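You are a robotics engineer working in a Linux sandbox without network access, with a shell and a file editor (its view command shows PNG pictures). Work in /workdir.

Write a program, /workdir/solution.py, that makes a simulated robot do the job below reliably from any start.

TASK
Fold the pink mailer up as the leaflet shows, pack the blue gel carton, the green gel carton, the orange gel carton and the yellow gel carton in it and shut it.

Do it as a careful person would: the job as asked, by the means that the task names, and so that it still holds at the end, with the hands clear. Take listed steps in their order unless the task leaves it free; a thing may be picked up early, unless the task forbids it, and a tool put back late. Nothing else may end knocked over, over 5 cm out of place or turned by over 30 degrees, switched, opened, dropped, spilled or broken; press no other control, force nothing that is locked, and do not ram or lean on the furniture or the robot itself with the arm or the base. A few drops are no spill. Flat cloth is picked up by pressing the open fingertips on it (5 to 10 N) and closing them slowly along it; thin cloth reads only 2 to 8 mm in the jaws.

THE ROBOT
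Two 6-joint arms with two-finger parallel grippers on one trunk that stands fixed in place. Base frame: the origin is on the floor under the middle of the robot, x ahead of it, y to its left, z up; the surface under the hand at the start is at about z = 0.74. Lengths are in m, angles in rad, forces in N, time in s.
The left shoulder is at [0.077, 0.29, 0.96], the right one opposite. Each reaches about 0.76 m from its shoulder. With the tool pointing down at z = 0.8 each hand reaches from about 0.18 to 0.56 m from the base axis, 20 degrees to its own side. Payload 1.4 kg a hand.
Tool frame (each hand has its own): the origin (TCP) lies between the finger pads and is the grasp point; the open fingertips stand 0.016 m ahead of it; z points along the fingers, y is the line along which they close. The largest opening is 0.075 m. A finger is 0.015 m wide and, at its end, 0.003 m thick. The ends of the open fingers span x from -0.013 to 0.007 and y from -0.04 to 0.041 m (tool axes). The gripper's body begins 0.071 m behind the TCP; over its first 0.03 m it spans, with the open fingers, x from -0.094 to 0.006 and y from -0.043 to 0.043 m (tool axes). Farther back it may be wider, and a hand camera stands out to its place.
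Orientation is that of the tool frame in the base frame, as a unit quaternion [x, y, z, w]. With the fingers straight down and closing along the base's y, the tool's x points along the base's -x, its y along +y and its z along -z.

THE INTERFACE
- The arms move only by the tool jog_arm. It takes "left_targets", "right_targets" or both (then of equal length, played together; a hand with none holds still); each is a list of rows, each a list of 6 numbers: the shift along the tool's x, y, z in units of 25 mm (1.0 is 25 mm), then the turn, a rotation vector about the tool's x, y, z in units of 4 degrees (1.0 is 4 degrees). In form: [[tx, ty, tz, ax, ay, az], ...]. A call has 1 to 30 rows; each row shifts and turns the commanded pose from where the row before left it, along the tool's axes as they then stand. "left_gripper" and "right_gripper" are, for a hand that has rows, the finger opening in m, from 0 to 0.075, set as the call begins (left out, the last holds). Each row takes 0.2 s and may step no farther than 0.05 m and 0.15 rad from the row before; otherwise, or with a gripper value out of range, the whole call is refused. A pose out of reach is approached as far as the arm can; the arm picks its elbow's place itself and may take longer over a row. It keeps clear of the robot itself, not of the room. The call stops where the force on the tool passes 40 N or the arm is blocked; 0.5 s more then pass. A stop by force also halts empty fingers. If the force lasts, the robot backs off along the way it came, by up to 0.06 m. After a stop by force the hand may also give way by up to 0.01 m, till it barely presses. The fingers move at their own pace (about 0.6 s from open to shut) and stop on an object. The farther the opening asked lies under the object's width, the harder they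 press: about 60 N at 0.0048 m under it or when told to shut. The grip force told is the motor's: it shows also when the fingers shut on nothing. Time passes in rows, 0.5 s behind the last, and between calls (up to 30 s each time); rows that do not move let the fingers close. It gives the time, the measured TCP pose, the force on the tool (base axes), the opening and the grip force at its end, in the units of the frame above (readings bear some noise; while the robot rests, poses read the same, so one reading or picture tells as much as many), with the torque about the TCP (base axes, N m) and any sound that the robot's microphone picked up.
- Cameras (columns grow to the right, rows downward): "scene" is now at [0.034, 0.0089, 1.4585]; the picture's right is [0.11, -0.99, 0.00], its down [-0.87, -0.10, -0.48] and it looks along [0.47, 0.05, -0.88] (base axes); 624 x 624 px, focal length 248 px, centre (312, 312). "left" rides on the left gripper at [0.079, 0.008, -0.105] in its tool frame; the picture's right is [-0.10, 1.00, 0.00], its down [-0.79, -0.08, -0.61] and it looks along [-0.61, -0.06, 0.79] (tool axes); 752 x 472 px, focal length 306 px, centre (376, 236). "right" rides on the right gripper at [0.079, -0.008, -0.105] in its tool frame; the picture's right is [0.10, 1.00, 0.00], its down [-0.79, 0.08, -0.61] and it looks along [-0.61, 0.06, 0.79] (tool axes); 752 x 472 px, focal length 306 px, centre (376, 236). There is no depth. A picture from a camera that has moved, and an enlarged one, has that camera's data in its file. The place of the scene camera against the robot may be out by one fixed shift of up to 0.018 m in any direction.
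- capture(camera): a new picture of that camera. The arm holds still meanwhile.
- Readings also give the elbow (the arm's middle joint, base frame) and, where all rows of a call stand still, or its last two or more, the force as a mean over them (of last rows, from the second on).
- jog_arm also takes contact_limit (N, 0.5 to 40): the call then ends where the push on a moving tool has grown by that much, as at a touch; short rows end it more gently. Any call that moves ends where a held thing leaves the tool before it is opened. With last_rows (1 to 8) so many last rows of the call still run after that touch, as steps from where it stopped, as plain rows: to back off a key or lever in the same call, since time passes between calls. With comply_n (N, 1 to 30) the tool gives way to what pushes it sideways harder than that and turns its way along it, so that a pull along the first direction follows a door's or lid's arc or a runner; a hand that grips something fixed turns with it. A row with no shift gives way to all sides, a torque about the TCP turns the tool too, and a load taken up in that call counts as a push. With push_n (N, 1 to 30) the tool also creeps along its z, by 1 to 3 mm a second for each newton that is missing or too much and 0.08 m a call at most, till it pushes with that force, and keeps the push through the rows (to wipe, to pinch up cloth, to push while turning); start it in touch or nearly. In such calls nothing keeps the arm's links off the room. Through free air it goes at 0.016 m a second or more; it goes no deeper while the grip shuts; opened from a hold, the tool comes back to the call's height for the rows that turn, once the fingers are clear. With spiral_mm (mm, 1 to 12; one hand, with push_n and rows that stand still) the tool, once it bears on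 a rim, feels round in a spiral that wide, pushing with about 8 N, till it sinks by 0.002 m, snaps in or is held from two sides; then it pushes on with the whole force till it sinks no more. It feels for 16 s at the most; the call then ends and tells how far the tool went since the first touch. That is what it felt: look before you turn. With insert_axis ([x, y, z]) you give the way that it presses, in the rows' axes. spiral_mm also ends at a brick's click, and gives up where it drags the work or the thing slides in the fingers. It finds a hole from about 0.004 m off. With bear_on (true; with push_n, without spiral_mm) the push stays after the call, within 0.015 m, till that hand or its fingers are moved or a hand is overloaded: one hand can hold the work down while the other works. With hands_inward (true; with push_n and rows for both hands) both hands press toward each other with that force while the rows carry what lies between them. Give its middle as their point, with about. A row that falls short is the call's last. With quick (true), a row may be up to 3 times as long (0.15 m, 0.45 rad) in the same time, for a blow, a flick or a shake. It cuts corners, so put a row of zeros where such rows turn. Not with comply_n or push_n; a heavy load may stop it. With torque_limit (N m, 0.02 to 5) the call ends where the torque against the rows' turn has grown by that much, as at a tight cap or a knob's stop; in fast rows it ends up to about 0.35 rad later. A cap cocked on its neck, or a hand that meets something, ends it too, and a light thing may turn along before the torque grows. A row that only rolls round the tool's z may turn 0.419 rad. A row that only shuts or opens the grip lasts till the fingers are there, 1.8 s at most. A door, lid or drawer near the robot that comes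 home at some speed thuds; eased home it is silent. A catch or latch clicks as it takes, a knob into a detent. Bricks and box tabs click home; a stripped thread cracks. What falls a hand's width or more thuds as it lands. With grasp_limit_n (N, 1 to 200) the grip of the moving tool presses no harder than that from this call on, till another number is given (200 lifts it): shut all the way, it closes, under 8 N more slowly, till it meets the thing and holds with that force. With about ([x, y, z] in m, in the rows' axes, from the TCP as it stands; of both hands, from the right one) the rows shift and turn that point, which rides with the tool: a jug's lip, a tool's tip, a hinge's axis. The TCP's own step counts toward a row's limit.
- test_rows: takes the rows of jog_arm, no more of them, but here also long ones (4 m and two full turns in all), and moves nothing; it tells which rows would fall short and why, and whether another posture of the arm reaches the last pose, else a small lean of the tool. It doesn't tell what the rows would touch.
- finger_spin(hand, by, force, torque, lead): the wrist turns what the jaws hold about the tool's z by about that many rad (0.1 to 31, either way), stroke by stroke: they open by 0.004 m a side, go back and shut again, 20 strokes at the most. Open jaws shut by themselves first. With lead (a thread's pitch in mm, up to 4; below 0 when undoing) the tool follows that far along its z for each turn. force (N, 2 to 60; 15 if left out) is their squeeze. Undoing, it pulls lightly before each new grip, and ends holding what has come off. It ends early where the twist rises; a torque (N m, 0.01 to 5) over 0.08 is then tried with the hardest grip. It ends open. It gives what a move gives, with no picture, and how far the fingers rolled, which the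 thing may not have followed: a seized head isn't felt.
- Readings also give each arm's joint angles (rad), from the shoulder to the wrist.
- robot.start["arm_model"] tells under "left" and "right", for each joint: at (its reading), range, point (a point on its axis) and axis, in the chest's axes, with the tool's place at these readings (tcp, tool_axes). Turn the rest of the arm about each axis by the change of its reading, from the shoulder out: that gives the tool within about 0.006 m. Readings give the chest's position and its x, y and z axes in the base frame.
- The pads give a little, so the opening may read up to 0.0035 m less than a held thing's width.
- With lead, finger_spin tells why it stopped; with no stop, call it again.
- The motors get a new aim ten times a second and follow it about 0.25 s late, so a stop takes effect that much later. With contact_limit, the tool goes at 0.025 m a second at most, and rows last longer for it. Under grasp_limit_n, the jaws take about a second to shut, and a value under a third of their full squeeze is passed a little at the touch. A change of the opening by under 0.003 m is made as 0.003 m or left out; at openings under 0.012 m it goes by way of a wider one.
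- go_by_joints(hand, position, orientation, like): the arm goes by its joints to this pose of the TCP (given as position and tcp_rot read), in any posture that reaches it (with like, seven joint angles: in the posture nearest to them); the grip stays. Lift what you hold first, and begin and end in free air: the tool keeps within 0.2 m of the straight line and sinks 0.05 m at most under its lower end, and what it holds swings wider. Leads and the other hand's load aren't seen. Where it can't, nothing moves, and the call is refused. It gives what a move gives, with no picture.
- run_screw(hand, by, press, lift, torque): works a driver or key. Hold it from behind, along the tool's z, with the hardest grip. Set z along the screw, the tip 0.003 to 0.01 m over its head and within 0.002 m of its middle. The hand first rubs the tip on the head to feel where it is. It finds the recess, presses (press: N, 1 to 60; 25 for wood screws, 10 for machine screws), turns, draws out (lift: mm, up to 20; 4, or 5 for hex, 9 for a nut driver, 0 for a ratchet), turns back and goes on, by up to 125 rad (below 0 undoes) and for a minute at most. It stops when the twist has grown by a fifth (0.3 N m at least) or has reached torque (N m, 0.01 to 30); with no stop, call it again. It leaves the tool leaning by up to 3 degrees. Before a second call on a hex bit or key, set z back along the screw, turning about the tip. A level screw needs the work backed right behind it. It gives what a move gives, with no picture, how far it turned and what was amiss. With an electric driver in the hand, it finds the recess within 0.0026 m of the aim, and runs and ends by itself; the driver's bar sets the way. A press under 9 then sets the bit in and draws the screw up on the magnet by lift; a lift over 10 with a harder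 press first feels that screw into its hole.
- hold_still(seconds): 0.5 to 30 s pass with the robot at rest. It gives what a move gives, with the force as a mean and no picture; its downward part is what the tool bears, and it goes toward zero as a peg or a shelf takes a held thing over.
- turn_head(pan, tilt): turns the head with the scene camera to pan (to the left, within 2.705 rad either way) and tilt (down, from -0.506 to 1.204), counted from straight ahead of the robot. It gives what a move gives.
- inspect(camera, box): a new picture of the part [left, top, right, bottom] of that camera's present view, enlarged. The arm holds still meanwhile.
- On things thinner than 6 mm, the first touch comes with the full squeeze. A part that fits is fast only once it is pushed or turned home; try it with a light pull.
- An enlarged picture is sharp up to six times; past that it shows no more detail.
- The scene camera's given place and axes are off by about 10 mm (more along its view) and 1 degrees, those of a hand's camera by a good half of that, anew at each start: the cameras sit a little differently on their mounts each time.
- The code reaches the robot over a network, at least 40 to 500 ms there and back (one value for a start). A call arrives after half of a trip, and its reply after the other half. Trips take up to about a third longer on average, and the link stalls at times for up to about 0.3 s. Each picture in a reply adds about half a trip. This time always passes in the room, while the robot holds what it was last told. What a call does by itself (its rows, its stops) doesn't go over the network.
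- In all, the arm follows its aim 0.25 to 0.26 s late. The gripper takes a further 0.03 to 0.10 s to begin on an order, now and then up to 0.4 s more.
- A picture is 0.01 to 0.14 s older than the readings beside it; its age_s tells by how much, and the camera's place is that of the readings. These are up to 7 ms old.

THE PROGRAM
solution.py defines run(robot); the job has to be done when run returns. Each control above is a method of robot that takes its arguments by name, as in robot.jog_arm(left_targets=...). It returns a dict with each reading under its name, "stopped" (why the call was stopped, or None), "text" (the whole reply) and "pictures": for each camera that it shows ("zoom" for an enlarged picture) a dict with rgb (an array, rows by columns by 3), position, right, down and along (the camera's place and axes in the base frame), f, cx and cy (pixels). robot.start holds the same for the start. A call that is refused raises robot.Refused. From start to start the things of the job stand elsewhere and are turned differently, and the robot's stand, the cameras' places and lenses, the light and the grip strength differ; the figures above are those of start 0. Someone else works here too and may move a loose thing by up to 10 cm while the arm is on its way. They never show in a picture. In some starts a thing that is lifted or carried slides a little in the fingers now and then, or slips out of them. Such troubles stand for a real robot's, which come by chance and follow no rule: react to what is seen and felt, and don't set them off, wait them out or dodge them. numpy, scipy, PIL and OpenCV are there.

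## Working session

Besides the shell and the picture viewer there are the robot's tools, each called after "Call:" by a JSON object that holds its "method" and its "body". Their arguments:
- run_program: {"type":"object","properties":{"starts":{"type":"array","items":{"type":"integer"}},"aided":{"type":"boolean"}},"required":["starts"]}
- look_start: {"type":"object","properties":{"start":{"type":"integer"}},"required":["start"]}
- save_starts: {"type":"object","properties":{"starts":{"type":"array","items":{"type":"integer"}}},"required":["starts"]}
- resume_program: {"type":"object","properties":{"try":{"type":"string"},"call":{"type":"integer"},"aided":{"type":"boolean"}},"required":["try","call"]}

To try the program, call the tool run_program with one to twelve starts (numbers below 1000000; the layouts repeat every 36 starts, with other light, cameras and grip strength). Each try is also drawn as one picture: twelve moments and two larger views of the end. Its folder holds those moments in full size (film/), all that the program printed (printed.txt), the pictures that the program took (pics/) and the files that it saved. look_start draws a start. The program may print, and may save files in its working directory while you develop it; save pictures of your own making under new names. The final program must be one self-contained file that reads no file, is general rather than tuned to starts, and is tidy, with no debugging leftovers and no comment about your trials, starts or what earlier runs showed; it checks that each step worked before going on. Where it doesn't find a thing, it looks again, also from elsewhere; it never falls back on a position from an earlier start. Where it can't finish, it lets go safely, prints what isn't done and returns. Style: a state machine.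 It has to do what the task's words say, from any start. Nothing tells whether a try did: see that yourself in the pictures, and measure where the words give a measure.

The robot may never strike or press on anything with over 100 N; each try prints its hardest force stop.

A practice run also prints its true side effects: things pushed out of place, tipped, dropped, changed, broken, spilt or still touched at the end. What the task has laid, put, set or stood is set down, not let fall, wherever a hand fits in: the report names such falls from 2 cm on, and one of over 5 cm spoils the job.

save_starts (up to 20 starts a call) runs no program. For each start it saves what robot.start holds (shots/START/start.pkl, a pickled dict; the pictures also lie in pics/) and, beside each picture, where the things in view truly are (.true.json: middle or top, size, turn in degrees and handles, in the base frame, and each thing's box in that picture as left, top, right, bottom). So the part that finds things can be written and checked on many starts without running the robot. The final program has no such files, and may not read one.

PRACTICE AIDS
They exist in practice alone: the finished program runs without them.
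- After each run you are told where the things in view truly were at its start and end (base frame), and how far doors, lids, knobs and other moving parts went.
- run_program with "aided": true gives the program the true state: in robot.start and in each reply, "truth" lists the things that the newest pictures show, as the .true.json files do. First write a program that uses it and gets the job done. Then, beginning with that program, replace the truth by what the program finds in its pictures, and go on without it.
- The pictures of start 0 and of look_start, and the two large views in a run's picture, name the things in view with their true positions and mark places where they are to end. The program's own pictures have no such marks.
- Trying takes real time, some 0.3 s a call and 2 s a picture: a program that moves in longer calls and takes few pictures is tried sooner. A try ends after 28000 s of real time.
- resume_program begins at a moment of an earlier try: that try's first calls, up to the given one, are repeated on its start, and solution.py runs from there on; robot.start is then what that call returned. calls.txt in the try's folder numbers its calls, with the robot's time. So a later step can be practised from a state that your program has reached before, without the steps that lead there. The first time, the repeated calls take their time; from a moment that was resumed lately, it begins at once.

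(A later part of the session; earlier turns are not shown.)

```bash
cd /workdir && cat src/58_planner.py && sed -n 380,504p src/37_moves.py
```

```text
# ---------------------------------------------------------------- choosing plans, and places for the mailer
# A pose of the mailer is x, y and its heading; the last counts as the arc that a point of the lid goes.

POSE_SCALE = np.array([1.0, 1.0, 150.0])
POSE_STEP = np.array([20.0, 20.0, 10 * DEG])
POSES = np.array([260.0, -160.0, -130 * DEG]) + POSE_STEP * np.moveaxis(np.indices((14, 28, 15)), 0, -1)
HOME = np.array([390.0, 60.0, -90 * DEG])
GOOD_PLAN, POOR_PLAN = 0.3, 0.9
TOW_SCALE = np.array([1.0, 1.0, 450.0])
TOW_SPOTS = [('base', 0, 45), ('base', 0, -20), ('front', 0, -98), ('lid', 0, 170), ('tuck', 0, 285)] + [
    (part if part == 'base' else f'{name} {part}', side * u, v) for side, name in SIDES.items() for part, u, v in (
        ('base', 55, 10), ('outer', 140, 0), ('inner', 208, 0), ('front ear', 135, -95), ('back ear', 135, 95), ('wing', 122, 205))]
AREAS = np.array([cv2.contourArea(panel.outline[:, :2].astype('f4')) for panel in PANELS.values()])


def pose_of(mailer):
    return np.array([*mailer.place[:2], (mailer.heading + 1.5 * np.pi) % (2 * np.pi) - 1.5 * np.pi])


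def pose_distance(a, b):
    return np.linalg.norm((a - b) * POSE_SCALE, axis=-1)


def plan_cost(plans):
    return sum(plan.cost for plan in plans) if plans else np.inf


def best_plans(options, mailer, table):
    """The cheapest plans, for the working arm and any holding one, among some choices; None if none can be done."""
    best = None
    for work, hold in options:
        for side in SIDES:
            plans = solve_pair(work, hold, mailer, side, table) if hold else (work.solve(mailer, side, table),)
            if plans and plans[0] and plan_cost(plans) < plan_cost(best):
                best = plans
    return best


def mailer_room(mailer, table, poses):
    """How far the card would be from other things, and its base from dropping off the table, in some poses."""
    origins, axes = frames_of(at_origin({**mailer.angles, 'back': mailer.angles['back'] * (mailer.angles['back'] > TIPPING)}))
    edge = (origins[EDGE_PANEL] + apply(axes[EDGE_PANEL], EDGE_POINT))[EDGE_IS_CUT][::3]
    points = np.vstack([CUBE[::2] * (75, 25, 0), edge]) @ np.swapaxes(about(2, poses[..., 2]), -1, -2) + poses[..., None, :] * (1, 1, 0)
    balls = np.concatenate([points, np.zeros(points.shape[:-1] + (1,))], -1).astype('f4')
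    room = np.minimum(table.room(balls[..., 4:, :]), SHELF_BRUSHED.room(balls[..., 4:, :]))
    return np.minimum(room.min(-1), table.support(points[..., :4, :]).min(-1))


def towed(mailer, name, spot, shift):
    """The poses that the mailer goes through while a spot of a panel is drawn along a line.

    It trails like a cart, the less so, the wider the panel is that the finger presses on the table.
    """
    middles = np.array([mailer.point(each, panel.middle)[:2] @ (1, 1j) for each, panel in PANELS.items()])
    radii, centre = np.array([panel.radius for panel in PANELS.values()]), np.average(middles, weights=AREAS)
    spread = np.average(abs(middles - centre) ** 2 + radii ** 2 / 3, weights=AREAS) + 6 * PANELS[name].radius ** 2
    spot, step, angles = spot[:2] @ (1, 1j), shift @ (1, 1j) / 8, [0.0]
    for _ in range(8):
        lever = (spot - centre) * np.exp(1j * angles[-1])
        angles.append(angles[-1] + (lever.conjugate() * step).imag / (abs(lever) ** 2 + spread))
    places = spot + step * np.arange(9) + (mailer.place[:2] @ (1, 1j) - spot) * np.exp(1j * np.array(angles))
    return np.c_[places.real, places.imag, pose_of(mailer)[2] + angles]


class Route:
    """The ways by which the mailer can be slid to other poses."""

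    STEPS = np.moveaxis(np.indices((3, 3, 3)), 0, -1).reshape(-1, 3)

    def __init__(self, mailer, table, empty):
        self.mailer, self.table, self.start, self.empty = mailer, table, pose_of(mailer), empty
        self.pinches = mailer.angles['front'] > STANDING
        self.grip = pinch_drag(mailer.angles) if self.pinches else press_drag(mailer.angles, UP * (TABLE + BOARD))
        self.room, self.least = mailer_room(mailer, table, POSES), min(mailer_room(mailer, table, self.start) - 1, 4)
        toll = 1 + np.maximum(15 - self.room, 0) ** 2 / 20 + 1e3 * (self.room < self.least - 8)
        away = pose_distance(POSES, self.start)
        self.length = self.direct = np.where(away < away.min() + 15, away * toll, np.inf)
        strides = pose_distance(POSE_STEP * (self.STEPS - 1), 0)[:, None, None, None] * toll
        for _ in range(45):
            padded = np.pad(self.length, 1, constant_values=np.inf)
            tries = np.array([padded[tuple(map(slice, step, step + toll.shape))] for step in self.STEPS]) + strides
            self.length = tries.min(0)
        tries[13] = np.inf
        self.back = self.STEPS[tries.argmin(0)] - 1

    def goals(self):
        """The cells that can be reached, those near the usual place of work first."""
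        cells = np.argwhere((self.room > 8) & (self.length < 3000))
        remoteness = (pose_distance(POSES, HOME) + 0.2 * self.length + 4 * np.maximum(20 - self.room, 0))[tuple(cells.T)]
        order = np.argsort(remoteness)
        return list(zip(map(tuple, cells[order]), remoteness[order]))

    def poses_to(self, cell):
        corners = [POSES[cell]]
        while self.length[cell] < self.direct[cell]:
            cell = tuple(cell + self.back[cell])
            corners.append(POSES[cell])
        poses = [self.start]
        while corners:
            for index, corner in enumerate(corners):
                line = np.linspace(poses[-1], corner, 2 + int(pose_distance(poses[-1], corner) / 12))[1:]
                if index == len(corners) - 1 or mailer_room(self.mailer, self.table, line).min() >= self.least:
                    break
            poses, corners = poses + list(line), corners[:index]
        return [Mailer.lying(*pose, self.mailer.angles) for pose in poses]

    def slide(self, mailers, grip):
        """A plan to keep a grip on the mailer through some poses, or None."""
        above, at, held = grip
        track = Track([above, at] + [held] * len(mailers) + [at, above])
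        plans = single_plan([track], mailers[:1] * 2 + mailers + mailers[-1:] * 2, self.table)
        return plans[0] if plan_cost(plans) < POOR_PLAN else None

    def tow(self, goal):
        """A plan to draw the mailer by a pressed spot as near to a pose as can be, and where it then lies; or None."""
        mailer, options = self.mailer, []
        for name, u, v in TOW_SPOTS:
            spot = mailer.point(name, (u, v, BOARD / 2))
            if abs(corners_of(mailer)[NAMES.index(name), :, 2] - TABLE).max() < 4:
                fit = least_squares(lambda shift: (towed(mailer, name, spot, shift)[-1] - goal) * TOW_SCALE, (0, 0), bounds=(-170, 170))
                poses = towed(mailer, name, spot, fit.x)
                if mailer_room(mailer, self.table, poses).min() >= self.least - 2:
                    options.append((np.linalg.norm(fit.fun) + 0.1 * np.linalg.norm(fit.x), spot, fit.x, poses[-1]))
        for left, spot, shift, end in sorted(options, key=lambda option: option[0]):
            if left < 0.75 * np.linalg.norm((goal - self.start) * TOW_SCALE):
                line = [Mailer.lying(*(self.start + (*part, 0)), mailer.angles) for part in np.linspace(0 * shift, shift, 6)]
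                plan = self.slide(line, press_drag(mailer.angles, (spot - mailer.place * (1, 1, 0)) @ mailer.axes))
                if plan:
                    return plan, Mailer.lying(*end, mailer.angles)
        return None

    def drag(self, cell):
        """A plan to slide the mailer toward a cell as far as one arm can in one go, and where it then lies."""
        mailers = self.poses_to(cell)
        counts = np.unique(np.ceil(np.linspace(0, len(mailers), 7)[1:]).astype(int).clip(2))[::-1]
        for count in counts if self.pinches else ():
            plan = self.slide(mailers[:count], self.grip)
            if plan:
                return plan, mailers[count - 1]
        for count in counts if self.empty else ():
            found = self.tow(pose_of(mailers[count - 1]))
            if found:
                return found
        raise Trouble('no way to slide the mailer')

    def passable(self, cell):
        """Whether some hand can grip the mailer all the way to a cell; a flat one has only to be in reach at the end."""
        mailers = self.poses_to(cell)[:0:-1]
        return all(self.slide([mailer], self.grip) for mailer in (mailers if self.pinches else mailers[:1]))

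    def find_place(self, cost_at, most=80):
        """The cell in which the mailer lies best by some measure of cost, and that cost."""
        best, tried = (np.inf, None, np.inf), {}
        for coarse in (True, False):
            for cell, remoteness in self.goals():
                if remoteness / 500 + 0.1 > best[0] or len(tried) > most + 25 * (not coarse):
                    break
                near = [cost for other, cost in tried.items() if pose_distance(POSES[other], POSES[cell]) < 45]
                if cell not in tried and (not near if coarse else min(near, default=np.inf) < best[2] + 0.2):
                    tried[cell] = cost_at(Mailer.lying(*POSES[cell], self.mailer.angles))
                    if tried[cell] + remoteness / 500 < best[0] and self.passable(cell):
                        best = tried[cell] + remoteness / 500, cell, tried[cell]
        return best[1:]


def snug(block):
    """A carton as it counts when the fingers work beside it."""
    return Block(block.middle, CARTON - (0, 5, 3), block.heading)


def handy_spots(mailer, table, carton):
    """Ways to lay a carton on the free table near the mailer, the shortest moves first."""
    x, y, heading = combinations(np.arange(300, 621, 40.0), np.arange(-320, 441, 40.0), np.arange(-90, 90, 30) * DEG)
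    middles = np.c_[x, y, np.full(len(x), TABLE + CARTON[2] / 2)]
    balls = placed(CARTON_BALLS, middles, about(2, heading))
    good = np.flatnonzero((table.room(balls).min(1) > 25) & (table.support(balls).min(1) > 30)
                          & (np.min([mailer.distance(name, middles) for name in PANELS], axis=0) > 85))
    order = np.argsort(np.linalg.norm(middles[good] - carton.middle, axis=1) + 2 * abs(x[good] - 380) + 60 * abs(heading[good]))
    return [Block(middles[k], CARTON, heading[k]) for k in good[order]]


def single_plan(tracks, mailer, table):
    return best_plans([(track, None) for track in tracks], mailer, table)


def pick_cost(mailer, table, carton):
    return plan_cost(single_plan([Track(carton_stations(mailer, carton, FETCH_GRIPS)[0])], mailer, table))


def packing_cost(mailer, table, place):
    """How ill the mailer lies for packing the cartons that are left."""
    bare = table.holding({})
    costs = [plan_cost(single_plan([pack_track(mailer, carton, place)], mailer, bare)) for carton in table.cartons.values()]
    costs = [cost if cost < GOOD_PLAN else min(cost, pick_cost(mailer, bare, carton) + 0.25, 2.0)
             for cost, carton in zip(costs, table.cartons.values())]
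    return (np.mean(costs) + max(costs)) / 2 + 2 * (abs(pose_of(mailer) - HOME) > (70, 150, 25 * DEG)).any()


def fetches(mailer, table, carton, place):
    """Plans to lay a carton where it can be packed from; or, if there is none, where it is at least easier to take."""
    def fetch(spot):
        return single_plan([fetch_track(mailer, carton, spot, end) for end in (0, np.pi)], mailer, table)

    cost, possible = pick_cost(mailer, table, carton), False
    spots = handy_spots(mailer, table, carton) if cost < np.inf else []
    handy = (spot for spot in spots[:150] if plan_cost(single_plan([pack_track(mailer, spot, place)], mailer, table)) < GOOD_PLAN)
    for plans in filter(None, map(fetch, islice(handy, 12))):
        possible = True
        yield plans
    spots = sorted(spots, key=lambda spot: np.linalg.norm(spot.middle - carton.middle))[:150] if not possible else []
    yield from filter(None, map(fetch, islice((spot for spot in spots if pick_cost(mailer, table, spot) < cost - 0.08), 30)))


def raking(mailer, table, colour, carton):
    """How to draw a carton toward the robot without taking it: what that and then taking it would cost, the kind, the colour and a plan."""
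    track = rake_track(mailer, carton, np.sign(((HOME[0], 0, 0) - carton.middle) @ carton.axes[:, 1]))
    goal = track.facts['goal']
    plans = single_plan([track], mailer, table) if table.room(placed(CARTON_BALLS, goal.middle + UP * 15, goal.axes)).min() > -9 else None
    return plan_cost(plans) + min(pick_cost(mailer, table, goal), 2.0), 'rake', colour, plans


def carton_plan(mailer, table, place):
    """What to do next for a place in the mailer: pack a carton, or fetch or rake one nearer. Gives that, its colour and a plan."""
    cartons = sorted(table.cartons.items(), key=lambda item: min(np.linalg.norm(item[1].middle - arm_base(side)) for side in SIDES))
    beside = {colour: table.holding({other: snug(block) for other, block in cartons if other != colour}) for colour, _ in cartons}
    found = [('pack', colour, single_plan([pack_track(mailer, carton, place)], mailer, beside[colour])) for colour, carton in cartons]

    def least():
        return min(plan_cost(plans) for *_, plans in found)

    for colour, carton in cartons:
        for plans in fetches(mailer, beside[colour], carton, place) if least() > GOOD_PLAN else ():
            found.append(('fetch', colour, plans))
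            if least() < GOOD_PLAN:
                break
    if least() > 1.5 * POOR_PLAN:
        found.append(min((raking(mailer, beside[colour], colour, carton) for colour, carton in cartons), key=lambda each: each[0])[1:])
    kind, colour, plans = min(found, key=lambda each: plan_cost(each[2]) + 0.15 * (each[0] != 'pack'))
    if not plans:
        raise Trouble('no carton can be reached')
    return kind, colour, plans[0]

    def pinch(shape, depth=PINCH_DEPTH):
        return [np.concatenate(parts) for parts in zip(*(way(shape, depth) for way in ways))]

    flat = (pinch(mailer)[0] - mailer.frames['tuck'][0]) @ mailer.frames['tuck'][1]
    cost = shortfall(-(flat @ PANELS['tuck'].normals.T - PANELS['tuck'].offsets).max(1), 13.0, 7.0)
    leans = np.r_[np.interp(folds[:-3], [last - 2 * lean, last], [-angles['lid'], lean]), np.linspace(lean, kept(lean), 4)[1:]]
    for fold, back, own, lid in zip(folds, leans, crease_moments('tuck', folds, angles['tuck']), crease_moments('lid', leans, 0.0)):
        shape = mailer.folded({'tuck': fold, 'lid': -back})
        tips, axes = pinch(shape)
        centre = shape.point('lid', panel_spot('lid', np.full(len(flat), LID_DEPTH * lid / max(own + lid, 1.0)), flat[:, 0]))
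        stations.append(Station(shape, tips, axes, BOARD, held=['tuck'], force=-(own + lid) / LID_DEPTH * shape.way('lid', UP),
                                spot=TIP + apply(np.swapaxes(axes, 1, 2), centre - tips)))
    return Track([Station(mailer, *pinch(mailer, -30.0), 30.0, touch=False, cost=cost), Station(mailer, *pinch(mailer), 30.0, held=['tuck'])]
                 + stations + [Station(shape, *pinch(shape), 30.0, held=['tuck']), Station(shape, *pinch(shape, -30.0), 30.0, touch=False)])


# Angles of the lid and the tuck flap; how far behind their crease one finger lies on the lid; the angle between the
# lid and the line of closing; the opening; the pushes on the lid and on the flap.
CLOSING = [(15, 106, 22, 77, 42.5, 2.4, 3.8), (33, 108, 29, 67, 42.5, 2.8, 4.1), (50, 112, 37, 60, 42.5, 3.8, 4.8),
           (61, 114, 40, 55, 42.5, 5.0, 5.3), (71, 114, 45, 38.5, 42.5, 6.0, 6.5), (77, 97, 32, 22, 62, 5.0, 0),
           (85, 92, 30, 16, 62, 6.0, 0), (92, 88, 30, 10, 62, 7.0, 0), (90, 90, 30, 12, 62, 0, 0)]


def closing_track(angles):
    """The open fingers straddle the crease of the tuck flap; one brings the lid down, the other keeps the flap bent in."""
    mailer, first = at_origin(angles), angles['lid'] / DEG + 9
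    sign, along, lean = combinations([1, -1], [-40.0, -20.0, 0.0, 20.0, 40.0], np.arange(-56, 57, 8) * DEG)
    rows = [row for row in CLOSING if row[0] > first + 8]
    start = [np.interp(first, [-5] + [row[0] for row in CLOSING], [value] + [row[k] for row in CLOSING])
             for k, value in enumerate((-5, 106, 16.3, 84, 42.5, 2.4, 3.8))]
    stations = []
    for lid, tuck, behind, slope, gap, on_lid, on_tuck in [(first, *start[1:])] + rows:
        shape = mailer.folded({'lid': lid * DEG, 'tuck': tuck * DEG})
        closing = shape.way('lid', (0, np.cos(slope * DEG), np.sin(slope * DEG)))
        axes = jaw_axes(closing, shape.way('lid', (0, -np.sin(slope * DEG), np.cos(slope * DEG))), sign, lean)
        corner = 5.5 * abs(np.sin(lean))[:, None] * shape.way('lid', (0, np.sin(slope * DEG), -np.cos(slope * DEG)))
        tips = shape.point('lid', panel_spot('lid', LID_DEPTH - behind, along) - UP * BOARD / 2) + closing * gap / 2 + corner
        if not stations:
            out = np.linalg.norm(tips[0] - corner[0] + closing * gap / 2 - shape.point('tuck', panel_spot('tuck', 0.0, along[0])))
            spot = panel_spot('tuck', out, 0.0)
            for share in (0, 0.5):
                early = mailer.folded({name: angles[name] + share * (shape.angles[name] - angles[name]) for name in ('lid', 'tuck')})
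                place = tips + early.point('tuck', spot) - shape.point('tuck', spot) - 4 * closing
                if not share:
                    stations = [Station(early, place - 12 * early.way('tuck', UP) - 22 * axes[:, :, 2], axes, gap + 8, touch=False),
                                Station(early, place - 7 * early.way('tuck', UP), axes, gap + 8, cost=(along / 60) ** 2)]
                stations.append(Station(early, place, axes, gap + 8, held=['tuck'], force=share * on_tuck * early.way('tuck', UP)))
        stations.append(Station(shape, tips, axes, gap, held=['lid', 'tuck'], cost=0.1 * lean ** 2,
                                force=on_lid * shape.way('lid', UP) + on_tuck * shape.way('tuck', UP)))
    return Track(stations + [Station(shape, tips + UP * 45, axes, gap, touch=False)], *stepping(len(lean), 15))


def shut_track(angles):
    """The fingertips press the lid down."""
    mailer, shut = at_origin(angles), np.pi - angles['back']
    lids = np.r_[np.linspace(angles['lid'], shut + 2 * DEG, 5), shut + np.array([1, 0, -3]) * DEG]
    shapes = [mailer.folded({'lid': angle, 'tuck': 95 * DEG}) for angle in lids]
    moments = [{'lid': 115.0 * push} for push in (1, 4, 5, 6, 10, 6, 2, 0)]
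    return free_track(stroke_stations(shapes, 'lid', [panel_spot('lid', 115.0, 0.0)] * len(shapes), moments, 7.0))


CARTON = np.array([85.0, 36.0, 36.0])
CARTON_PLACES = [(68.0, 12 * DEG), (-68.0, -12 * DEG), (23.0, 0.0), (-23.0, 0.0)]
CARTON_GAP, CARTON_DEPTH, CARTON_GRIP, RAKE = 52.0, 16.0, 8.0, 55.0
PACK_GRIPS = np.arange(0, 57, 7) * DEG, [-12.0, 0.0, 12.0, 24.0], np.arange(-10, 11, 5) * DEG, [0.0]
FETCH_GRIPS = np.arange(0, 65, 8) * DEG, [-28.0, -16.0, -3.0, 12.0], np.arange(-24, 25, 8) * DEG, np.arange(-20, 21, 10) * DEG
CARTON_BALLS = np.array([(x, 0, 0, 24) for x in (-26, 0, 26)], float)


def carton_stations(mailer, carton, grips):
    """Ways to take a carton by its sides, with the tool leaning along it, twisted round it and turned aside from it.

    Gives the stations that lift it, the fingertips and the tool in the frame of the carton as it is then held, and that frame.
    """
    end, sign, lean, shift, twist, yaw = combinations([0, np.pi], [1, -1], *grips)
    grip = jaw_axes(np.array([0.0, 1.0, 0.0]), -UP, sign, -lean)
    spot = np.outer(shift, (1, 0, 0)) + np.outer(CARTON[2] / 2 - CARTON_DEPTH - 6 * abs(np.sin(twist)), UP)
    lying = carton.axes @ about(2, end) @ about(0, twist)
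    tips, axes = carton.middle + apply(lying, spot), about(2, yaw) @ lying @ grip
    cost = 4 * twist ** 2 + 2 * yaw ** 2 + ((shift - 12 * np.sin(lean)) / 55) ** 2 + 0.15 * lean ** 2
    ease = np.min([shortfall(joint_room(joints_for(tips - axes @ TIP, axes, side)), WANTED_JOINT_ROOM, LEAST_JOINT_ROOM) for side in SIDES], 0)
    ways = np.argsort(cost + 3 * ease)[:np.isfinite(ease).sum().clip(1, 700)]
    tips, axes = (tips[ways] - mailer.place * (1, 1, 0)) @ mailer.axes, mailer.axes.T @ axes[ways]
    shape, gap = at_origin(mailer.angles), CARTON_GAP + 24 * np.sin(twist.max())
    return [Station(shape, tips - 25 * axes[:, :, 2] + UP * 30, axes, gap, touch=False, cost=cost[ways]), Station(shape, tips, axes, gap),
            Station(shape, tips + UP * 48, axes, CARTON[1], touch=False)], spot[ways], grip[ways], mailer.axes.T @ lying[ways]


def pack_track(mailer, carton, place):
    """The fingers take a carton and set it down in the mailer with its length from front to back."""
    stations, spot, grip, _ = carton_stations(mailer, carton, PACK_GRIPS)
    shape, (across, tilt) = stations[0].mailer, CARTON_PLACES[place]
    packed = about(1, -tilt) @ about(2, np.pi / 2)
    middle = np.array([across, -3.0, TABLE + BOARD + CARTON[2] / 2 * (np.cos(tilt) + abs(np.sin(tilt)))])
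    tips, axes = middle + spot @ packed.T, packed @ grip
    stations += [Station(shape, tips + offset, axes, gap) for offset, gap in (
        ((-np.sin(tilt) * 40, -8, 78), CARTON[1]), ((-np.sin(tilt) * 20, -3, 42), CARTON[1]), ((0, 0, 0), CARTON[1] + 5),
        (UP * 45 - 35 * axes[:, :, 2], CARTON[1] + 5))]
    return Track(stations, spot=spot, grip=grip)


def fetch_track(mailer, carton, goal, end):
    """The fingers take a carton as best they can, and set it down at a handier place, its far end first if they lean much."""
    stations, spot, grip, lying = carton_stations(mailer, carton, FETCH_GRIPS)
    lying = about(2, goal.heading + end - carton.heading) @ lying @ about(1, np.maximum(np.arcsin(grip[:, 0, 2]) - 44 * DEG, 0) / 2)
    middle = (goal.middle - mailer.place * (1, 1, 0)) @ mailer.axes
    tips, axes = middle + apply(lying, spot) + np.outer(abs(lying[:, 2]) @ CARTON - CARTON[2], UP / 2), lying @ grip
    stations += [Station(stations[0].mailer, tips + offset, axes, gap) for offset, gap in (
        (UP * 45, CARTON[1]), (UP * 20, CARTON[1]), (0, stations[0].gap), (UP * 30 - 25 * axes[:, :, 2], stations[0].gap))]
    return Track(stations, spot=spot, grip=grip, goal=goal)


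def rake_track(mailer, carton, way):
    """The slanted fingers reach over a carton and draw it sideways."""
    back = way * carton.axes[:, 1] @ mailer.axes
    along, shape = np.cross(UP, back), at_origin(mailer.angles)
    sign, slope, swing = combinations([1, -1], np.arange(32, 61, 7) * DEG, np.arange(-40, 41, 10) * DEG)
    pointing = -np.outer(np.cos(slope), back) - np.outer(np.sin(slope), UP) + np.outer(np.tan(swing), along)
    axes = tool_axes(pointing, np.outer(sign, along))
    edge = (carton.middle - mailer.place * (1, 1, 0)) @ mailer.axes + (UP - back) * CARTON[2] / 2
    tips = edge + 17 * axes[:, :, 2] - np.outer(6 / np.sin(slope), back)
    offsets = [UP * 45 + 10 * back, UP * 10 - 5 * back, -4 * back, RAKE * back, (RAKE - 8) * back + UP * 45]
    return Track([Station(shape, tips + offset, axes, cost=swing ** 2 + (slope - 60 * DEG) ** 2) for offset in offsets],
                 goal=Block(carton.middle + way * RAKE * carton.axes[:, 1], CARTON, carton.heading))
```

```bash
cd /workdir && cat src/60_hands.py && cat src/38_steps.py && cat exp/lab.py
```

```text
# ---------------------------------------------------------------- carrying out the tracks

PARKED = np.array([1.2, -0.1, 1.9, 1.3, 0.0, 0.0])


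class Hands:
    """Takes the arms along their plans."""

    def __init__(self, body):
        self.body, self.mailer, self.tipped, self.table, self.busy = body, None, False, Table(), []

    @property
    def shape(self):
        return self.mailer.tipped() if self.tipped else self.mailer

    def arm(self, plan):
        return self.body.arms[plan.side < 0]

    def go(self, arm, q, room=32.0):
        scene = Scene(self.shape, self.table, self.body.other(arm).balls())
        self.body.move(arm, timed(find_path(scene, arm.side, arm.opening, arm.aim, q, room), scene, arm.side, arm.opening))

    def park(self, arm):
        parked = PARKED * (arm.side, 1, 1, 1, 1, 1)
        if abs(arm.aim - parked).max() > 0.05:
            self.go(arm, parked)
            self.body.anchor(arm, arm.command)

    def slide(self, arm, corners, step=8.0, **options):
        """Take the fingertips along straight lines from where they are through some postures."""
        self.body.move(arm, straight([arm.aim, *corners], arm.side, step)[0], **options)

    def stay(self, arm, rows, force=None, spot=TIP, **options):
        self.body.move(arm, [arm.aim] * rows, force, spot, **options)

    def draw_back(self, arm, distance):
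        tcp, axes = tool_pose(arm.aim, arm.side)
        q = joints_for(tcp - distance * axes[:, 2], axes, arm.side)
        q = [q for q in (q, joints_for(tcp + distance * UP, axes, arm.side)) if joint_room(q) > 0]
        self.slide(arm, q[:1] or [arm.aim - (0, distance / 400, 0, 0, 0, 0)])

    def approach(self, plan):
        """Bring an arm to the first station of its plan."""
        arm = self.arm(plan)
        if arm not in self.busy:
            self.busy.append(arm)
            arm.opening = plan.track.stations[0].gap
            self.go(arm, plan.q[0])
        return arm

    def reach(self, plan):
        """Bring an arm to the second station of its plan."""
        arm = self.approach(plan)
        self.slide(arm, plan.q[1:2], grasp_limit_n=200)
        self.body.settle(arm)
        return arm

    def pry(self, plan, share):
        """Lift a flat panel by its edge, with some share of the usual squeeze, till it stays off the table."""
        arm, body, facts = self.reach(plan), self.body, plan.track.facts
        panel, width, inner = PANELS[facts['name']], facts['width'], facts['inner'][plan.ways[0]]
        tcp, axes = tool_pose(plan.q[2], arm.side)
        rolls = np.arange(0, facts['top'] + BOARD / width, 1.5 * DEG)
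        path = arm.posture(tcp + axes @ (TIP + inner),
                           turn(np.multiply.outer(rolls, self.mailer.way(panel.parent, panel.axis))) @ axes, TIP + inner)
        presses = np.outer(pry_press(facts['squeeze'], rolls), -UP)
        press = presses[0]
        body.move(arm, [plan.q[2]] * 3, press / 4, TIP - 0.3 * inner)
        arm.opening = width - 1
        self.stay(arm, 2, press / 4, TIP - 0.3 * inner)
        self.stay(arm, 4, np.outer([0.4, 0.7, 1, 1], press), TIP + 0.2 * inner)
        arm.opening = width - 16
        self.stay(arm, 4, press, TIP + 0.2 * inner, grasp_limit_n=share * facts['squeeze'])
        self.stay(arm, 3, press, TIP + np.outer([0.5, 0.8, 1], inner))
        self.note('shut', arm)  #DBG
        for part in np.array_split(np.arange(len(path)), 3):
            if arm.gap > arm.opening + 0.8:
                body.move(arm, path[part], presses[part], TIP + inner)
                press = presses[part[-1]]
                self.note('roll', arm)  #DBG
        if arm.gap > arm.opening + 0.8:
            body.wait(6)
        self.stay(arm, 5, np.outer([0.8, 0.6, 0.4, 0.2, 0.1], press), TIP + inner)
        arm.opening = min(arm.gap + 6, 75.0)
        self.stay(arm, 2)
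        self.draw_back(arm, 35.0)
        self.note('off', arm)  #DBG

    def pushes(self, plan, first, last, step=4.0):
        """Postures, forces and their spots for the rows from one station of a plan to another."""
        stations, ways = plan.track.stations[first:last + 1], plan.ways[first:last + 1]
        path, progress = straight(plan.q[np.r_[first:last + 1, last]], plan.side, step, step * 0.6 * DEG)
        forces = [np.zeros(3) if station.force is None else self.mailer.axes @ station.force for station in stations]
        return path, between(forces, progress), between([s.spot[way] for s, way in zip(stations, ways)], progress)

    def follow(self, plan, first, last, **options):
        self.body.move(self.arm(plan), *self.pushes(plan, first, last), **options)
        self.note('at %d' % last, self.arm(plan))  #DBG

    def steer(self, plan, first, last, rows=5):
        """Follow stations in short moves, and after each make up for what the card has pushed the arm aside."""
        arm, (path, forces, spots) = self.arm(plan), self.pushes(plan, first, last)
        start, end = (plan.track.stations[k].gap for k in (first, last))
        count = min(len(path), max(1 + len(path) // (rows + 1), int(abs(end - start) / 5)))
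        for part in np.array_split(np.arange(len(path)), count):
            gap = start + (end - start) * (part.mean() + 1) / len(path)
            arm.opening = 0.0 if gap < 6 else max(gap, 12.5)
            self.body.move(arm, path[part], forces[part], spots[part])
            arm.correct()
        self.note('at %d' % last, arm)  #DBG

    def relax(self, arm):
        for share in (0.5, 0.0):
            arm.bias = share * arm.bias
            self.stay(arm, 1)

    def pinch(self, arm, q, force=200):
        """Shut the fingers on a panel while going to a posture."""
        arm.opening = 0.0
        self.body.move(arm, np.r_[np.linspace(arm.aim, q, 4)[1:], [q] * 3], grasp_limit_n=force)
        self.note('pinch', arm)  #DBG
        if not 0.3 * BOARD < arm.gap < 3 * BOARD:
            raise Trouble('the fingers missed the card')

    def overfold(self, plan, force=200):
        """Pinch a wall and fold it far over, wait till its crease has given, bring it back and let go."""
        arm, top = self.reach(plan), len(plan.q) - 6
        self.pinch(arm, plan.q[2], force)
        for k in range(2, top, 2):
            self.follow(plan, k, min(k + 2, top))
        self.body.wait(9)
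        self.note('held', arm, True)  #DBG
        self.follow(plan, top, top + 4)
        arm.opening = plan.track.stations[-1].gap
        self.stay(arm, 2)
        self.slide(arm, plan.q[-1:])
        self.note('off', arm)  #DBG

    def hold(self, plan):
        """Press the mailer down, and follow the stations that are left with the same force."""
        arm, stations = self.reach(plan), plan.track.stations
        force, spot = stations[2].force, stations[2].spot[plan.ways[2]]
        self.slide(arm, plan.q[2:3], 4.0)
        self.note('touch', arm)  #DBG
        self.stay(arm, 6, np.outer([0.15, 0.3, 0.5, 0.75, 1, 1], force), spot)
        self.note('hold', arm)  #DBG
        self.tipped = False
        for k in range(3, len(stations) - 1):
            force = force + np.clip(0.2 * arm.lag * (1, 1, 0), -1, 1)
            arm.opening = stations[k].gap
            self.body.move(arm, plan.q[k], force, spot)
            self.note('cinch', arm)  #DBG

    def unhold(self, plan):
        arm, station = self.arm(plan), plan.track.stations[2]
        self.stay(arm, 5, np.outer([0.75, 0.5, 0.3, 0.15, 0], station.force), station.spot[plan.ways[2]])
        self.slide(arm, plan.q[-1:])

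    def press(self, plan):
        self.hold(plan)
        self.unhold(plan)

    def work(self, action, plan, holder=None):
        """Carry out a plan, with the other hand holding the mailer if there is a plan for that."""
        if holder:
            self.hold(holder)
        self.mailer = self.mailer.folded(plan.track.stations[0].mailer.angles)
        result = action(plan)
        self.mailer = self.mailer.folded(plan.track.stations[-1].mailer.angles)
        if holder:
            self.unhold(holder)
        return result

    def stroke(self, plan):
        """Push a panel far over with the fingertips and wait till its crease has given."""
        arm, top = self.reach(plan), len(plan.q) - 5
        for k in range(1, top, 3):
            self.steer(plan, k, min(k + 3, top))
            if np.linalg.norm(arm.lag) > 13:
                raise Trouble('the panel does not give way')
        for _ in range(3):
            self.body.wait(2)
            arm.correct()
            self.stay(arm, 1, *[part[-1] for part in self.pushes(plan, top, top)[1:]])
        self.note('held', arm, True)  #DBG
        self.steer(plan, top, top + 3)
        self.relax(arm)
        self.slide(arm, plan.q[-1:])

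    def roll(self, plan):
        """Roll a side flap over the ears, squeeze the double wall flat and work it down till its tabs have clicked."""
        arm, stations, self.body.heard = self.reach(plan), plan.track.stations, ''
        for k in range(1, len(stations) - 5):
            self.steer(plan, k, k + 1)
            if np.linalg.norm(arm.lag) > 18:
                raise Trouble('the side wall is stuck')
        self.relax(arm)
        for squeeze in (9, 12, 7, 14, 10):
            if not self.clicked():
                self.seat(plan, squeeze)
        arm.opening = stations[-1].gap
        self.stay(arm, 2, grasp_limit_n=200)
        self.slide(arm, plan.q[-2:])
        return self.clicked()

    def clicked(self):
        return self.body.heard.count('click') >= 2

    def squeeze(self, arm, q):
        """Take the open jaws to a posture round a double wall and shut them hard."""
        arm.opening = max(arm.gap + 4, 16.0)
        self.stay(arm, 1, grasp_limit_n=200)
        self.slide(arm, [q])
        self.body.settle(arm, 1.5)
        arm.opening = 0.0
        self.stay(arm, 4)
        self.note('squeezed', arm)  #DBG

    def seat(self, plan, squeeze):
        """Stroke a double wall downward with a light grip.

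        Squeezed flat, the tabs stand on the outer lips of their slots. So the tool is canted till the jaws gape a little,
        which lets the foot of the inner wall come away from the ears.
        """
        arm, (deep, top, bottom) = self.arm(plan), plan.q[-5:-2]
        for _ in range(2):
            if arm.gap > 3 * BOARD + 2.5:
                self.squeeze(arm, deep)
        self.squeeze(arm, top)
        flat, lever, press = arm.gap, plan.track.stations[-3].spot[plan.ways[-3]] - TIP, 0.8 * squeeze
        cant, floor = 0.8, tool_pose(bottom, arm.side)[0][2]
        self.stay(arm, 3, grasp_limit_n=squeeze)
        for q in np.linspace(top, bottom, 13)[1:]:
            if self.clicked() or arm.pose[0][2] < floor:
                break
            self.body.move(arm, [q] * 2, -UP * press, TIP + lever * cant * 1.3 * squeeze / press)
            self.note('seat %.1f %.0f' % (cant, press), arm)  #DBG
            cant = np.clip(cant + 0.25 * (arm.gap < flat + 1.6) - 0.2 * (arm.gap > flat + 2.5), 0, 2.2)
            press = np.clip(press - np.clip(0.8 * arm.lag[2], -3, 3), 4, 24)
        self.stay(arm, 1)

    def close(self, plan):
        """Bring the lid down with its tuck flap bent in, and press it home."""
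        arm, home = self.reach(plan), len(plan.q) - 3
        for k in range(1, home):
            self.steer(plan, k, k + 1)
        self.body.wait(10)
        self.note('held', arm, True)  #DBG
        self.steer(plan, home, home + 1)
        self.relax(arm)
        self.slide(arm, plan.q[-1:])

    def drag(self, plan, end):
        """Slide the mailer by pressing on it, or by its front wall; the end is where it then lies."""
        arm, push = self.reach(plan), plan.track.stations[2].force
        if push is None:
            self.pinch(arm, plan.q[2])
            self.slide(arm, plan.q[3:-2], 6.0)
            self.body.settle(arm)
        else:
            self.slide(arm, plan.q[2:3], 4.0)
            self.stay(arm, 3, np.outer([0.4, 0.8, 1], push))
            path = straight(plan.q[2:-2], arm.side, 6.0)[0]
            for part in np.array_split(path, 1 + len(path) // 7) + [path[-1:]] * 6:
                if (arm.aim == path[-1]).all() and np.linalg.norm(arm.lag[:2]) < 2.5:
                    break
                self.body.move(arm, part, push)
                push = np.r_[np.clip(push + 0.15 * arm.lag, -5, 5)[:2], push[2]]
            self.note('pushed', arm)  #DBG
            self.stay(arm, 3, np.outer([0.6, 0.3, 0], push))
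        self.mailer, arm.opening = end, plan.track.stations[-1].gap
        self.stay(arm, 2)
        self.note('dragged', arm)  #DBG
        self.slide(arm, plan.q[-1:])

    def rake(self, plan):
        """Draw a carton sideways."""
        arm = self.reach(plan)
        self.slide(arm, plan.q[2:4], 3.0)
        self.body.settle(arm)
        self.slide(arm, plan.q[4:], 6.0)

    def carry(self, plan, unmoved):
        """Take a carton, bring it to its place and set it down; or back, should the mailer have been moved meanwhile."""
        arm, stations, facts, way = self.arm(plan), plan.track.stations, plan.track.facts, plan.ways[0]
        load = np.c_[(CARTON_BALLS[:, :3] - facts['spot'][way]) @ facts['grip'][way] + TIP, CARTON_BALLS[:, 3]]
        scene = Scene(self.mailer, self.table, self.body.other(arm).balls(), load)
        path = timed(find_path(scene, arm.side, CARTON[1], plan.q[2], plan.q[3], 22.0), scene, arm.side, CARTON[1])
        self.slide(arm, plan.q[1:2], 5.0)
        self.body.settle(arm)
        arm.opening = 0.0
        self.stay(arm, 10, grasp_limit_n=CARTON_GRIP)
        self.note('grip', arm)  #DBG
        self.check_grip(arm)
        arm.load = load
        self.slide(arm, plan.q[2:3], 6.0)
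        self.check_grip(arm)
        self.body.move(arm, path)
        if not unmoved():
            self.body.move(arm, path[::-1])
            self.slide(arm, plan.q[2:0:-1], 6.0)
            raise Trouble('the mailer has been moved')
        self.slide(arm, plan.q[4:5], 6.0)
        self.body.settle(arm)
        self.note('above', arm)  #DBG
        self.check_grip(arm)
        self.slide(arm, plan.q[5:6], 4.0)
        self.stay(arm, 2)
        self.note('down', arm)  #DBG
        arm.load, arm.opening = None, arm.gap + stations[5].gap - CARTON[1]
        self.stay(arm, 3)
        self.slide(arm, plan.q[6:], 6.0)

    @staticmethod
    def grips(arm):
        return CARTON[1] - 6 < arm.gap < CARTON[1] + 5

    def check_grip(self, arm):
        if not self.grips(arm):
            raise Trouble('the carton is not in the fingers')

    def let_go(self):
        """Set down what a hand holds, take all force off the card and draw the hands back, the last one to work first."""
        while self.busy:
            arm = self.busy.pop()
            load, arm.load, arm.bias, arm.aim = arm.load, None, np.zeros(6), arm.q
            self.stay(arm, 3)
            if load is not None and self.grips(arm):
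                tcp, axes = arm.pose
                lower = joints_for(tcp - UP * (placed(load, tcp, axes)[:, 2].min() - TABLE - CARTON[2] / 2), axes, arm.side)
< truncated lines 331-375 >
...G), None) for lead in (0, 20)]
        if kind == 'pry side':
            return [(pry_track(angles, name, 60.8, [-12.0, 0, 12], 40 * DEG, 14.0), None),
                    (pry_track(angles, name, 63.6, [-35.0, 35], 40 * DEG, 14.0), None)]
        if kind == 'fold ear':
            return [with_holder(ear_track(angles, name, 150 * DEG), [-70, -35, 0, 35, 70], [-30, 0, 30])]
        if kind == 'lift side':
            return [with_holder(lift_track(angles, side, steepness), *away) for steepness in (1, 0.85)]
        if kind == 'curl side':
            return [(curl_track(angles, side, 83 * DEG), None)]
        if kind == 'roll first side':
            upright, cinch = {**angles, 'front': 91 * DEG, 'back': 91 * DEG}, cinch_track(angles, -side)
            return [(roll_track(upright, side, steepness), cinch) for steepness in (1, 0.85)]
        if kind == 'roll side':
            return [with_holder(roll_track(angles, side, steepness), *away) for steepness in (1, 0.85)]
        if kind == 'seat side':
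            return [with_holder(seat_track(angles, side), *away)]
        if kind == 'fold tuck':
            return [with_holder(tuck_track(angles, 122 * DEG, lean * DEG), [-70, -35, 0, 35, 70], [-35, -10]) for lean in (32, 42)]
        if kind == 'fold wing':
            return [with_holder(wing_track(angles, side, 148 * DEG), [-35 * side, 0, 35 * side, 70 * side], [-30, 0, 30])]
        return [(closing_track(angles) if kind == 'close' else shut_track(angles), None)]

    def outcome(self):
        """The angles that it is meant to leave."""
        kind, side, name = self
        outer, top, inner = flap_names(side or 1)
        seated = {outer: 90, top: 82, inner: 98, 'front': 89, 'back': 89}
        degrees = {'pry front': {'front': 23}, 'fold front': {'front': 82}, 'pry ear': {name: 24},
                   'raise back': {name: 22, 'back': 37}, 'press base': {}, 'fold back': {name: 4, 'back': 80}, 'pry side': {name: 19},
                   'fold ear': {name: 89}, 'lift side': {outer: 51, inner: 19}, 'curl side': {outer: 45, top: 47, inner: 15},
                   'roll first side': seated, 'roll side': seated, 'seat side': seated,
                   'fold tuck': {'tuck': 66, 'lid': -16},
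                   'fold wing': {name: 89}, 'close': {'lid': 90, 'tuck': 90}, 'shut': {'lid': 90, 'tuck': 90}}[kind]
        return {panel: angle * DEG for panel, angle in degrees.items()}


def wall_steps(degrees, tries, tipped):
    if tipped and degrees['back'] > TIPPING / DEG:
        return [Step('press base')]
    if degrees['front'] < 72 - 5 * tries[Step('fold front')]:
        return [Step('pry front' if degrees['front'] < 13 else 'fold front')]
    ears = [(side, ear_names(side)[1]) for side in SIDES]
    if degrees['back'] < 72 - 5 * sum(tries[Step('fold back', *ear)] for ear in ears):
        if degrees['back'] > TIPPING / DEG:
            return [Step('fold back', *ear) for ear in ears]
        return [Step('raise back', *ear) for ear in ears if degrees[ear[1]] > 13] or [Step('pry ear', *ear) for ear in ears]
    return []


def side_steps(degrees, tries, seated):
    flat = [side for side in SIDES if degrees[flap_names(side)[0]] < 25 and side not in seated]
    pries = [Step('pry side', side, flap_names(side)[2]) for side in flat if sum(map(degrees.get, flap_names(side))) < 12]
    ears = [[step for step in (Step('fold ear', side, ear_names(side)[wall]) for side in flat)
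             if degrees[step.name] < 84 - 4 * tries[step]] for wall in (1, 0)]
    begun = []
    for side in set(SIDES) - set(flat) - seated:
        outer, top, _ = map(degrees.get, flap_names(side))
        if outer < 80:
            begun.append(Step('curl side' if top < 30 else 'roll side' if seated else 'roll first side', side))
        elif not tries[Step('seat side', side)]:
            begun.append(Step('seat side', side))
    return begun or pries or ears[0] + ears[1] or [Step('lift side', side) for side in flat[:1]]


def lid_steps(degrees, tries):
    repeats = tries[Step('fold tuck')]
    if degrees['tuck'] < 50 - 8 * repeats or degrees['lid'] > 5 * repeats - 12:
        return [Step('fold tuck')]
    wings = [Step('fold wing', side, f'{name} wing') for side, name in SIDES.items()]
    return [step for step in wings if degrees[step.name] < 84 - 4 * tries[step]]
import pickle,time,traceback
np.set_printoptions(suppress=True,precision=1,linewidth=200)
TRUE_NAMES={'front':'front wall','back':'back wall','tuck':'tuck flap'}
def true_name(n):
    n=TRUE_NAMES.get(n,n).replace('outer','outer wall').replace('inner','inner wall').replace(' top',' wall top').replace(' wing',' lid wing')
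    return 'pink mailer '+n
def true_angles(truth):
    T={t['name']:t for t in truth}; ang={n:T[true_name(n)]['now']*DEG for n in PANELS if 'now' in T.get(true_name(n),{})}
    return ang,T
def short(k): return k.replace('left ','L').replace('right ','R').replace(' ear','E').replace('front','F').replace('back','B').replace('outer','o').replace('inner','i').replace('top','t').replace('wing','w')
def fmt(a): return ' '.join('%s=%.0f'%(short(k),v/DEG) for k,v in a.items())
class Tap:
    def __init__(s,r): s.r=r; s.start=r.start; s.calls=0; s.last=r.start; s.Refused=r.Refused; s.moved=0; s.t=0; s.truth={t['name']:t for t in r.start.get('truth',[])}; s.when={}; s.pics=[]
    def __getattr__(s,k):
        f=getattr(s.r,k)
        def g(**kw):
            s.calls+=1; s.last=f(**kw); s.t=s.last.get('t',s.t)
            if 'left_position' in s.last: s.moved=s.calls
            for t in s.last.get('truth',[]): s.truth[t['name']]=t; s.when[t['name']]=s.calls
            if k in('capture','inspect'): s.pics=s.pics[-5:]+list(s.last['pictures'].values())
            if s.last.get('heard'): LOG('   SOUND',s.last['heard'])
            if s.last.get('stopped'): LOG('   STOP',s.last['stopped'][:200])
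            return s.last
        return g
NOTES=[]
def LOG(*a): NOTES.append(' '.join(map(str,a)))
RESUME=None; STOP_AT=None; USE_TRUTH=True
class Lab(Job):
    def __init__(s,robot):
        robot=Tap(robot); s.meta=[]; s.line=''; s.shown={}; saved=None; s.off=np.zeros(2)
        if RESUME:
            saved=pickle.load(open('/workdir/runs/%s/meta.pkl'%RESUME[0],'rb')); robot.start={**saved['start'],**robot.start,'pictures':saved['start']['pictures']}
        Job.__init__(s,robot); s.hands.note=s.note; s.start={k:v for k,v in robot.start.items()}
        if saved:
            m=[x for x in saved['looks'] if x['call']==RESUME[1]][0]; robot.calls=RESUME[1]
            for arm,(o,mt) in zip(s.body.arms,m['arms']): arm.offsets,arm.mount=o,mt; s.body.anchor(arm,arm.reading)
            s.eyes.camera,s.eyes.wood,s.seated,s.packed,s.off=m['camera'],m['wood'],set(m['seated']),m['packed'],m['off']
            s.tries=Counter({(Step(*k) if isinstance(k,tuple) else k):v for k,v in m['tries']}); s.hands.mailer=Mailer.lying(*m['prior']); s.changing=m['changing']; s.folds=dict(m['before']); s.before=dict(m['before'])
            t=s.table; t.tray=Block(*saved['tray']); t.inside=saved['inside']; t.field=np.repeat(saved['field'],2,0); s.mapped=True
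            t.cartons={c:Block(p,CARTON,h) for c,(p,h) in zip(m.get('colours',COLOURS),m['cartons'])}
            def look_round():
                s.look(); s.find_cartons(); return getattr(s,RESUME[2] if len(RESUME)>2 else m['state'])
            s.look_round=look_round
        for name in('bring_in','fold_walls','fold_sides','fold_lid','pack','close'):
            def wrap(f=getattr(s,name),name=name):
                def g():
                    s.state=name
                    if name==STOP_AT: raise Impasse('stop')
                    return f()
                g.__name__=name; return g
            setattr(s,name,wrap())
        s.state='calibrate'
        if saved:
            for n,a in m['true'].items(): robot.truth.setdefault(true_name(n),dict(name=true_name(n),now=a/DEG))
    def note(s,tag,arm,pic=False):
        r=s.body.reply; tr=(s.robot.capture(camera='scene') if pic and 'truth' in r and DETAIL else r).get('truth',[]); ang,T=true_angles(tr)
        t,R=tool_pose(arm.aim,arm.side); A=about(2,s.mailer.heading); f=lambda v:' '.join('%.0f'%x for x in v@A)
        ch={k:v for k,v in ang.items() if abs(v-s.shown.get(k,0))>1*DEG}; s.shown.update(ch)
        mv=f(np.r_[np.array(T['pink mailer']['centre'][:2])*1000+s.off-s.mailer.place[:2],0])[:-2]+' %.0f'%((T['pink mailer']['yaw']-s.mailer.heading/DEG+180)%360-180) if 'pink mailer' in T else ''
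        LOG(f' {tag:8s}{arm.name[0]} c{s.robot.calls} gap {arm.gap:.1f} lag',f(arm.point()-t-R@TIP),'rot',f(turn_vector(arm.pose[1]@R.T)/DEG),'F',f(np.linalg.lstsq(spot_rates(arm.q,arm.side,TIP)/(STICTION*STIFFNESS)[:,None],(arm.command-arm.reading)/STICTION,rcond=None)[0]),'|',fmt(ch),'| mv',mv,s.tabs(ang) if tag[:4] in('seat','sque') else '')
    def dump(s): open('notes.txt','w').write('\n'.join(NOTES)+'\n')
    def tabs(s,a):
        out=''
        for n in('left ','right '):
            o,t,i=(a.get(n+k,np.nan) for k in('outer','top','inner'))
            if o>1.3: out+=' u%.2f h%.2f'%(108.3-(63*np.sin(o-np.pi/2)+6.8*np.sin(o+t-np.pi/2)+64*np.sin(o+t+i-np.pi/2)),63*np.sin(o)+6.8*np.sin(o+t)+64*np.sin(o+t+i))
        return out
    def note_plan(s,step,plans):
        s.line='%s %s %.1f'%(step,''.join('LR'[p.side<0] for p in plans),plan_cost(plans)); LOG('==',s.line,'t%.0f'%s.robot.t)
        for p in plans:
            t,R=tool_pose(p.q[2],p.side); LOG('   tip',(t+R@TIP-s.mailer.place)@s.mailer.axes,'z',R[:,2]@s.mailer.axes*10,'x',R[:,0]@s.mailer.axes*10)
    def note_check(s,good,bad): LOG('   check',good,bad)
    def note_carton(s,carton,found,colour):
        T=s.robot.truth.get(colour+' gel carton'); d=lambda p,h:'%s %.0f'%(((p-carton.middle)@carton.axes)[:2],((h-carton.heading)/DEG+90)%180-90)
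        LOG('   carton',carton.middle,'hand',found and d(found.middle,found.heading),'true',T and d(np.array(T['centre'])*1000+np.r_[s.off,0],T['yaw']*DEG))
    def note_calibration(s):
        cal=s.calibration; res=[]
        for i,(pv,ax,w) in cal.fits.items():
            (arm,rd,*_),k=cal.shots[i]; cam=arm.camera(arm.true(rd)); m=cal.mailers[k]
            res.append(np.r_[arm.side,pivot_of(*cam)-m.point('base',pv),turn_vector(cam[1]@(m.axes@ax).T)/DEG])
        res=np.array(res); T={t['name']:t for t in s.robot.last.get('truth',[])+s.start.get('truth',[])[:0]}
        tr={t['name']:t for t in s.robot.capture(camera='scene').get('truth',[])} if 'truth' in s.robot.last else {}
        if tr: s.off=s.mailer.place[:2]-np.array(tr['pink mailer']['centre'][:2])*1000
        LOG('CAL',len(cal.fits),'/',len(cal.shots),'off',s.off,[np.sqrt(np.mean(np.square(res[res[:,0]==k,1:]),0)).round(1).tolist() for k in(1,-1)],'camshift',s.eyes.camera[0]-camera_of(s.robot.last['pictures']['scene' if 'scene' in s.robot.last['pictures'] else 'zoom'])[0])
        for a in s.body.arms: LOG('   ',a.offsets/DEG,a.mount[0])
        if tr: LOG('   cartons',[(b.middle[:2]-np.array(tr[c+' gel carton']['centre'][:2])*1000).round().tolist() for c,b in s.table.cartons.items() if c+' gel carton' in tr])
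    def map_table(s):
        Job.map_table(s); s.maps=getattr(s,'maps',0)+1; p=[p for p in s.robot.pics if p['f']<300][-1]
        cv2.imwrite('map%d.png'%s.maps,np.asarray(p['rgb'],'u1')[...,::-1]); m=s.mailer
        pickle.dump(dict(pic={**p,'rgb':'map%d.png'%s.maps},camera=s.eyes.camera,hidden=s.eyes.hidden(),wood=s.eyes.wood['scene'],mailer=(*m.place[:2],m.heading),cartons={c:(b.middle,b.heading) for c,b in s.table.cartons.items()}),open('map%d.pkl'%s.maps,'wb'))
    def follow(s):
        m=s.mailer; t=s.table
        meta=dict(call=s.robot.moved,state=s.state,arms=[(a.offsets,a.mount) for a in s.body.arms],camera=s.eyes.camera,wood=dict(s.eyes.wood),seated=list(s.seated),packed=list(s.packed),off=s.off,
            tries=[(tuple(k) if isinstance(k,tuple) else k,v) for k,v in s.tries.items()],prior=(*m.place[:2],m.heading,dict(m.angles)),changing=dict(s.changing),hidden=s.eyes.hidden(),line=s.line,
            before=getattr(s,'before',dict(m.angles)),cartons=[(b.middle,b.heading) for b in t.cartons.values()],colours=list(t.cartons))
        s.meta.append(meta); s.robot.pics=[]; tipped=False
        if USE_TRUTH:
            wide=s.eyes.wide(); meta['wide']=s.robot.calls; tr=list(s.robot.truth.values()); ang,T=true_angles(tr); m=m.folded({**s.changing,**ang})
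            c=np.array(T['pink mailer']['centre'][:2])*1000+s.off; true=Mailer.lying(*c,T['pink mailer']['yaw']*DEG,m.angles)
            view=s.eyes.close(corners_of(true),30); meta['zoom']=s.robot.calls
            x,_,counts=fit_edges(lambda x:(shifted(true,x),[view]),(3,3,DEG),(5,3,3)); new=shifted(true,x)
            new=new.folded({k:0.0 for k,v in new.angles.items() if abs(v)<1.5*DEG}); extra='fit %s %d/%d'%(x/(1,1,DEG),*counts)
        else:
            if 'truth' in s.start: s.eyes.wide()
            try: new,tipped=Job.follow(s)
            finally:
                meta['files']=[{**p,'rgb':'look%d_%d.png'%(meta['call'],k)} for k,p in enumerate(s.robot.pics)]
                for p,f in zip(s.robot.pics,meta['files']): cv2.imwrite(f['rgb'],np.asarray(p['rgb'],'u1')[...,::-1])
            meta['zoom']=s.robot.calls; ang,T=true_angles(s.robot.truth.values()); extra='d%.2f'%getattr(s,'trust',0)+' TIPPED'*tipped
            if ang:
                fresh={k:v for k,v in ang.items() if s.robot.when.get(true_name(k),0)>s.robot.moved}; e=dict(zip(JOINTS,joints_of(new.angles)-joints_of({**new.angles,**fresh})))
                e={k:v for k,v in e.items() if abs(v)>4.5*DEG}; extra+=' ERR '*bool(e)+fmt(e)
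                if 'pink mailer' in T:
                    d=new.place[:2]-np.array(T['pink mailer']['centre'][:2])*1000-s.off
                    if abs(d).max()>6: extra+=' pos %s'%d.round()
        s.dump()
        meta.update(true=ang,when={n:s.robot.when.get(true_name(n),0) for n in ang},pose=T.get('pink mailer'),result=(*new.place[:2],new.heading,dict(new.angles)))
        ch={k:v for k,v in new.angles.items() if abs(v-meta['before'][k])>2.5*DEG or k in s.changing}; s.before=dict(new.angles); s.shown=dict(new.angles)
        LOG('## c%d'%meta['call'],s.line,'->',fmt(ch),'| (%.0f,%.0f,%.0f)'%(*new.place[:2],pose_of(new)[2]/DEG+90),'moved %.0f'%np.linalg.norm(new.place-s.mailer.place),extra); s.line='(look)'
        return new,tipped
DETAIL=True
_print=print
def print(*a):
    LOG('!!',*a)
    if not a[0].startswith('Trouble'): _print(*a)
def run(robot):
    t0=time.process_time(); lab=Lab(robot)
    try: lab.run()
    except Exception: print(traceback.format_exc()[-900:])
    import resource
    t=lab.table; _print('t %.0f cpu %.0f mem %.0f'%(lab.robot.t,time.process_time()-t0,resource.getrusage(0).ru_maxrss/1e3)); lab.dump()
    pickle.dump(dict(start=lab.start,looks=lab.meta,tray=t.tray and (t.tray.middle,2*t.tray.half,t.tray.heading),inside=t.inside,field=t.field[::2]),open('meta.pkl','wb'))
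```

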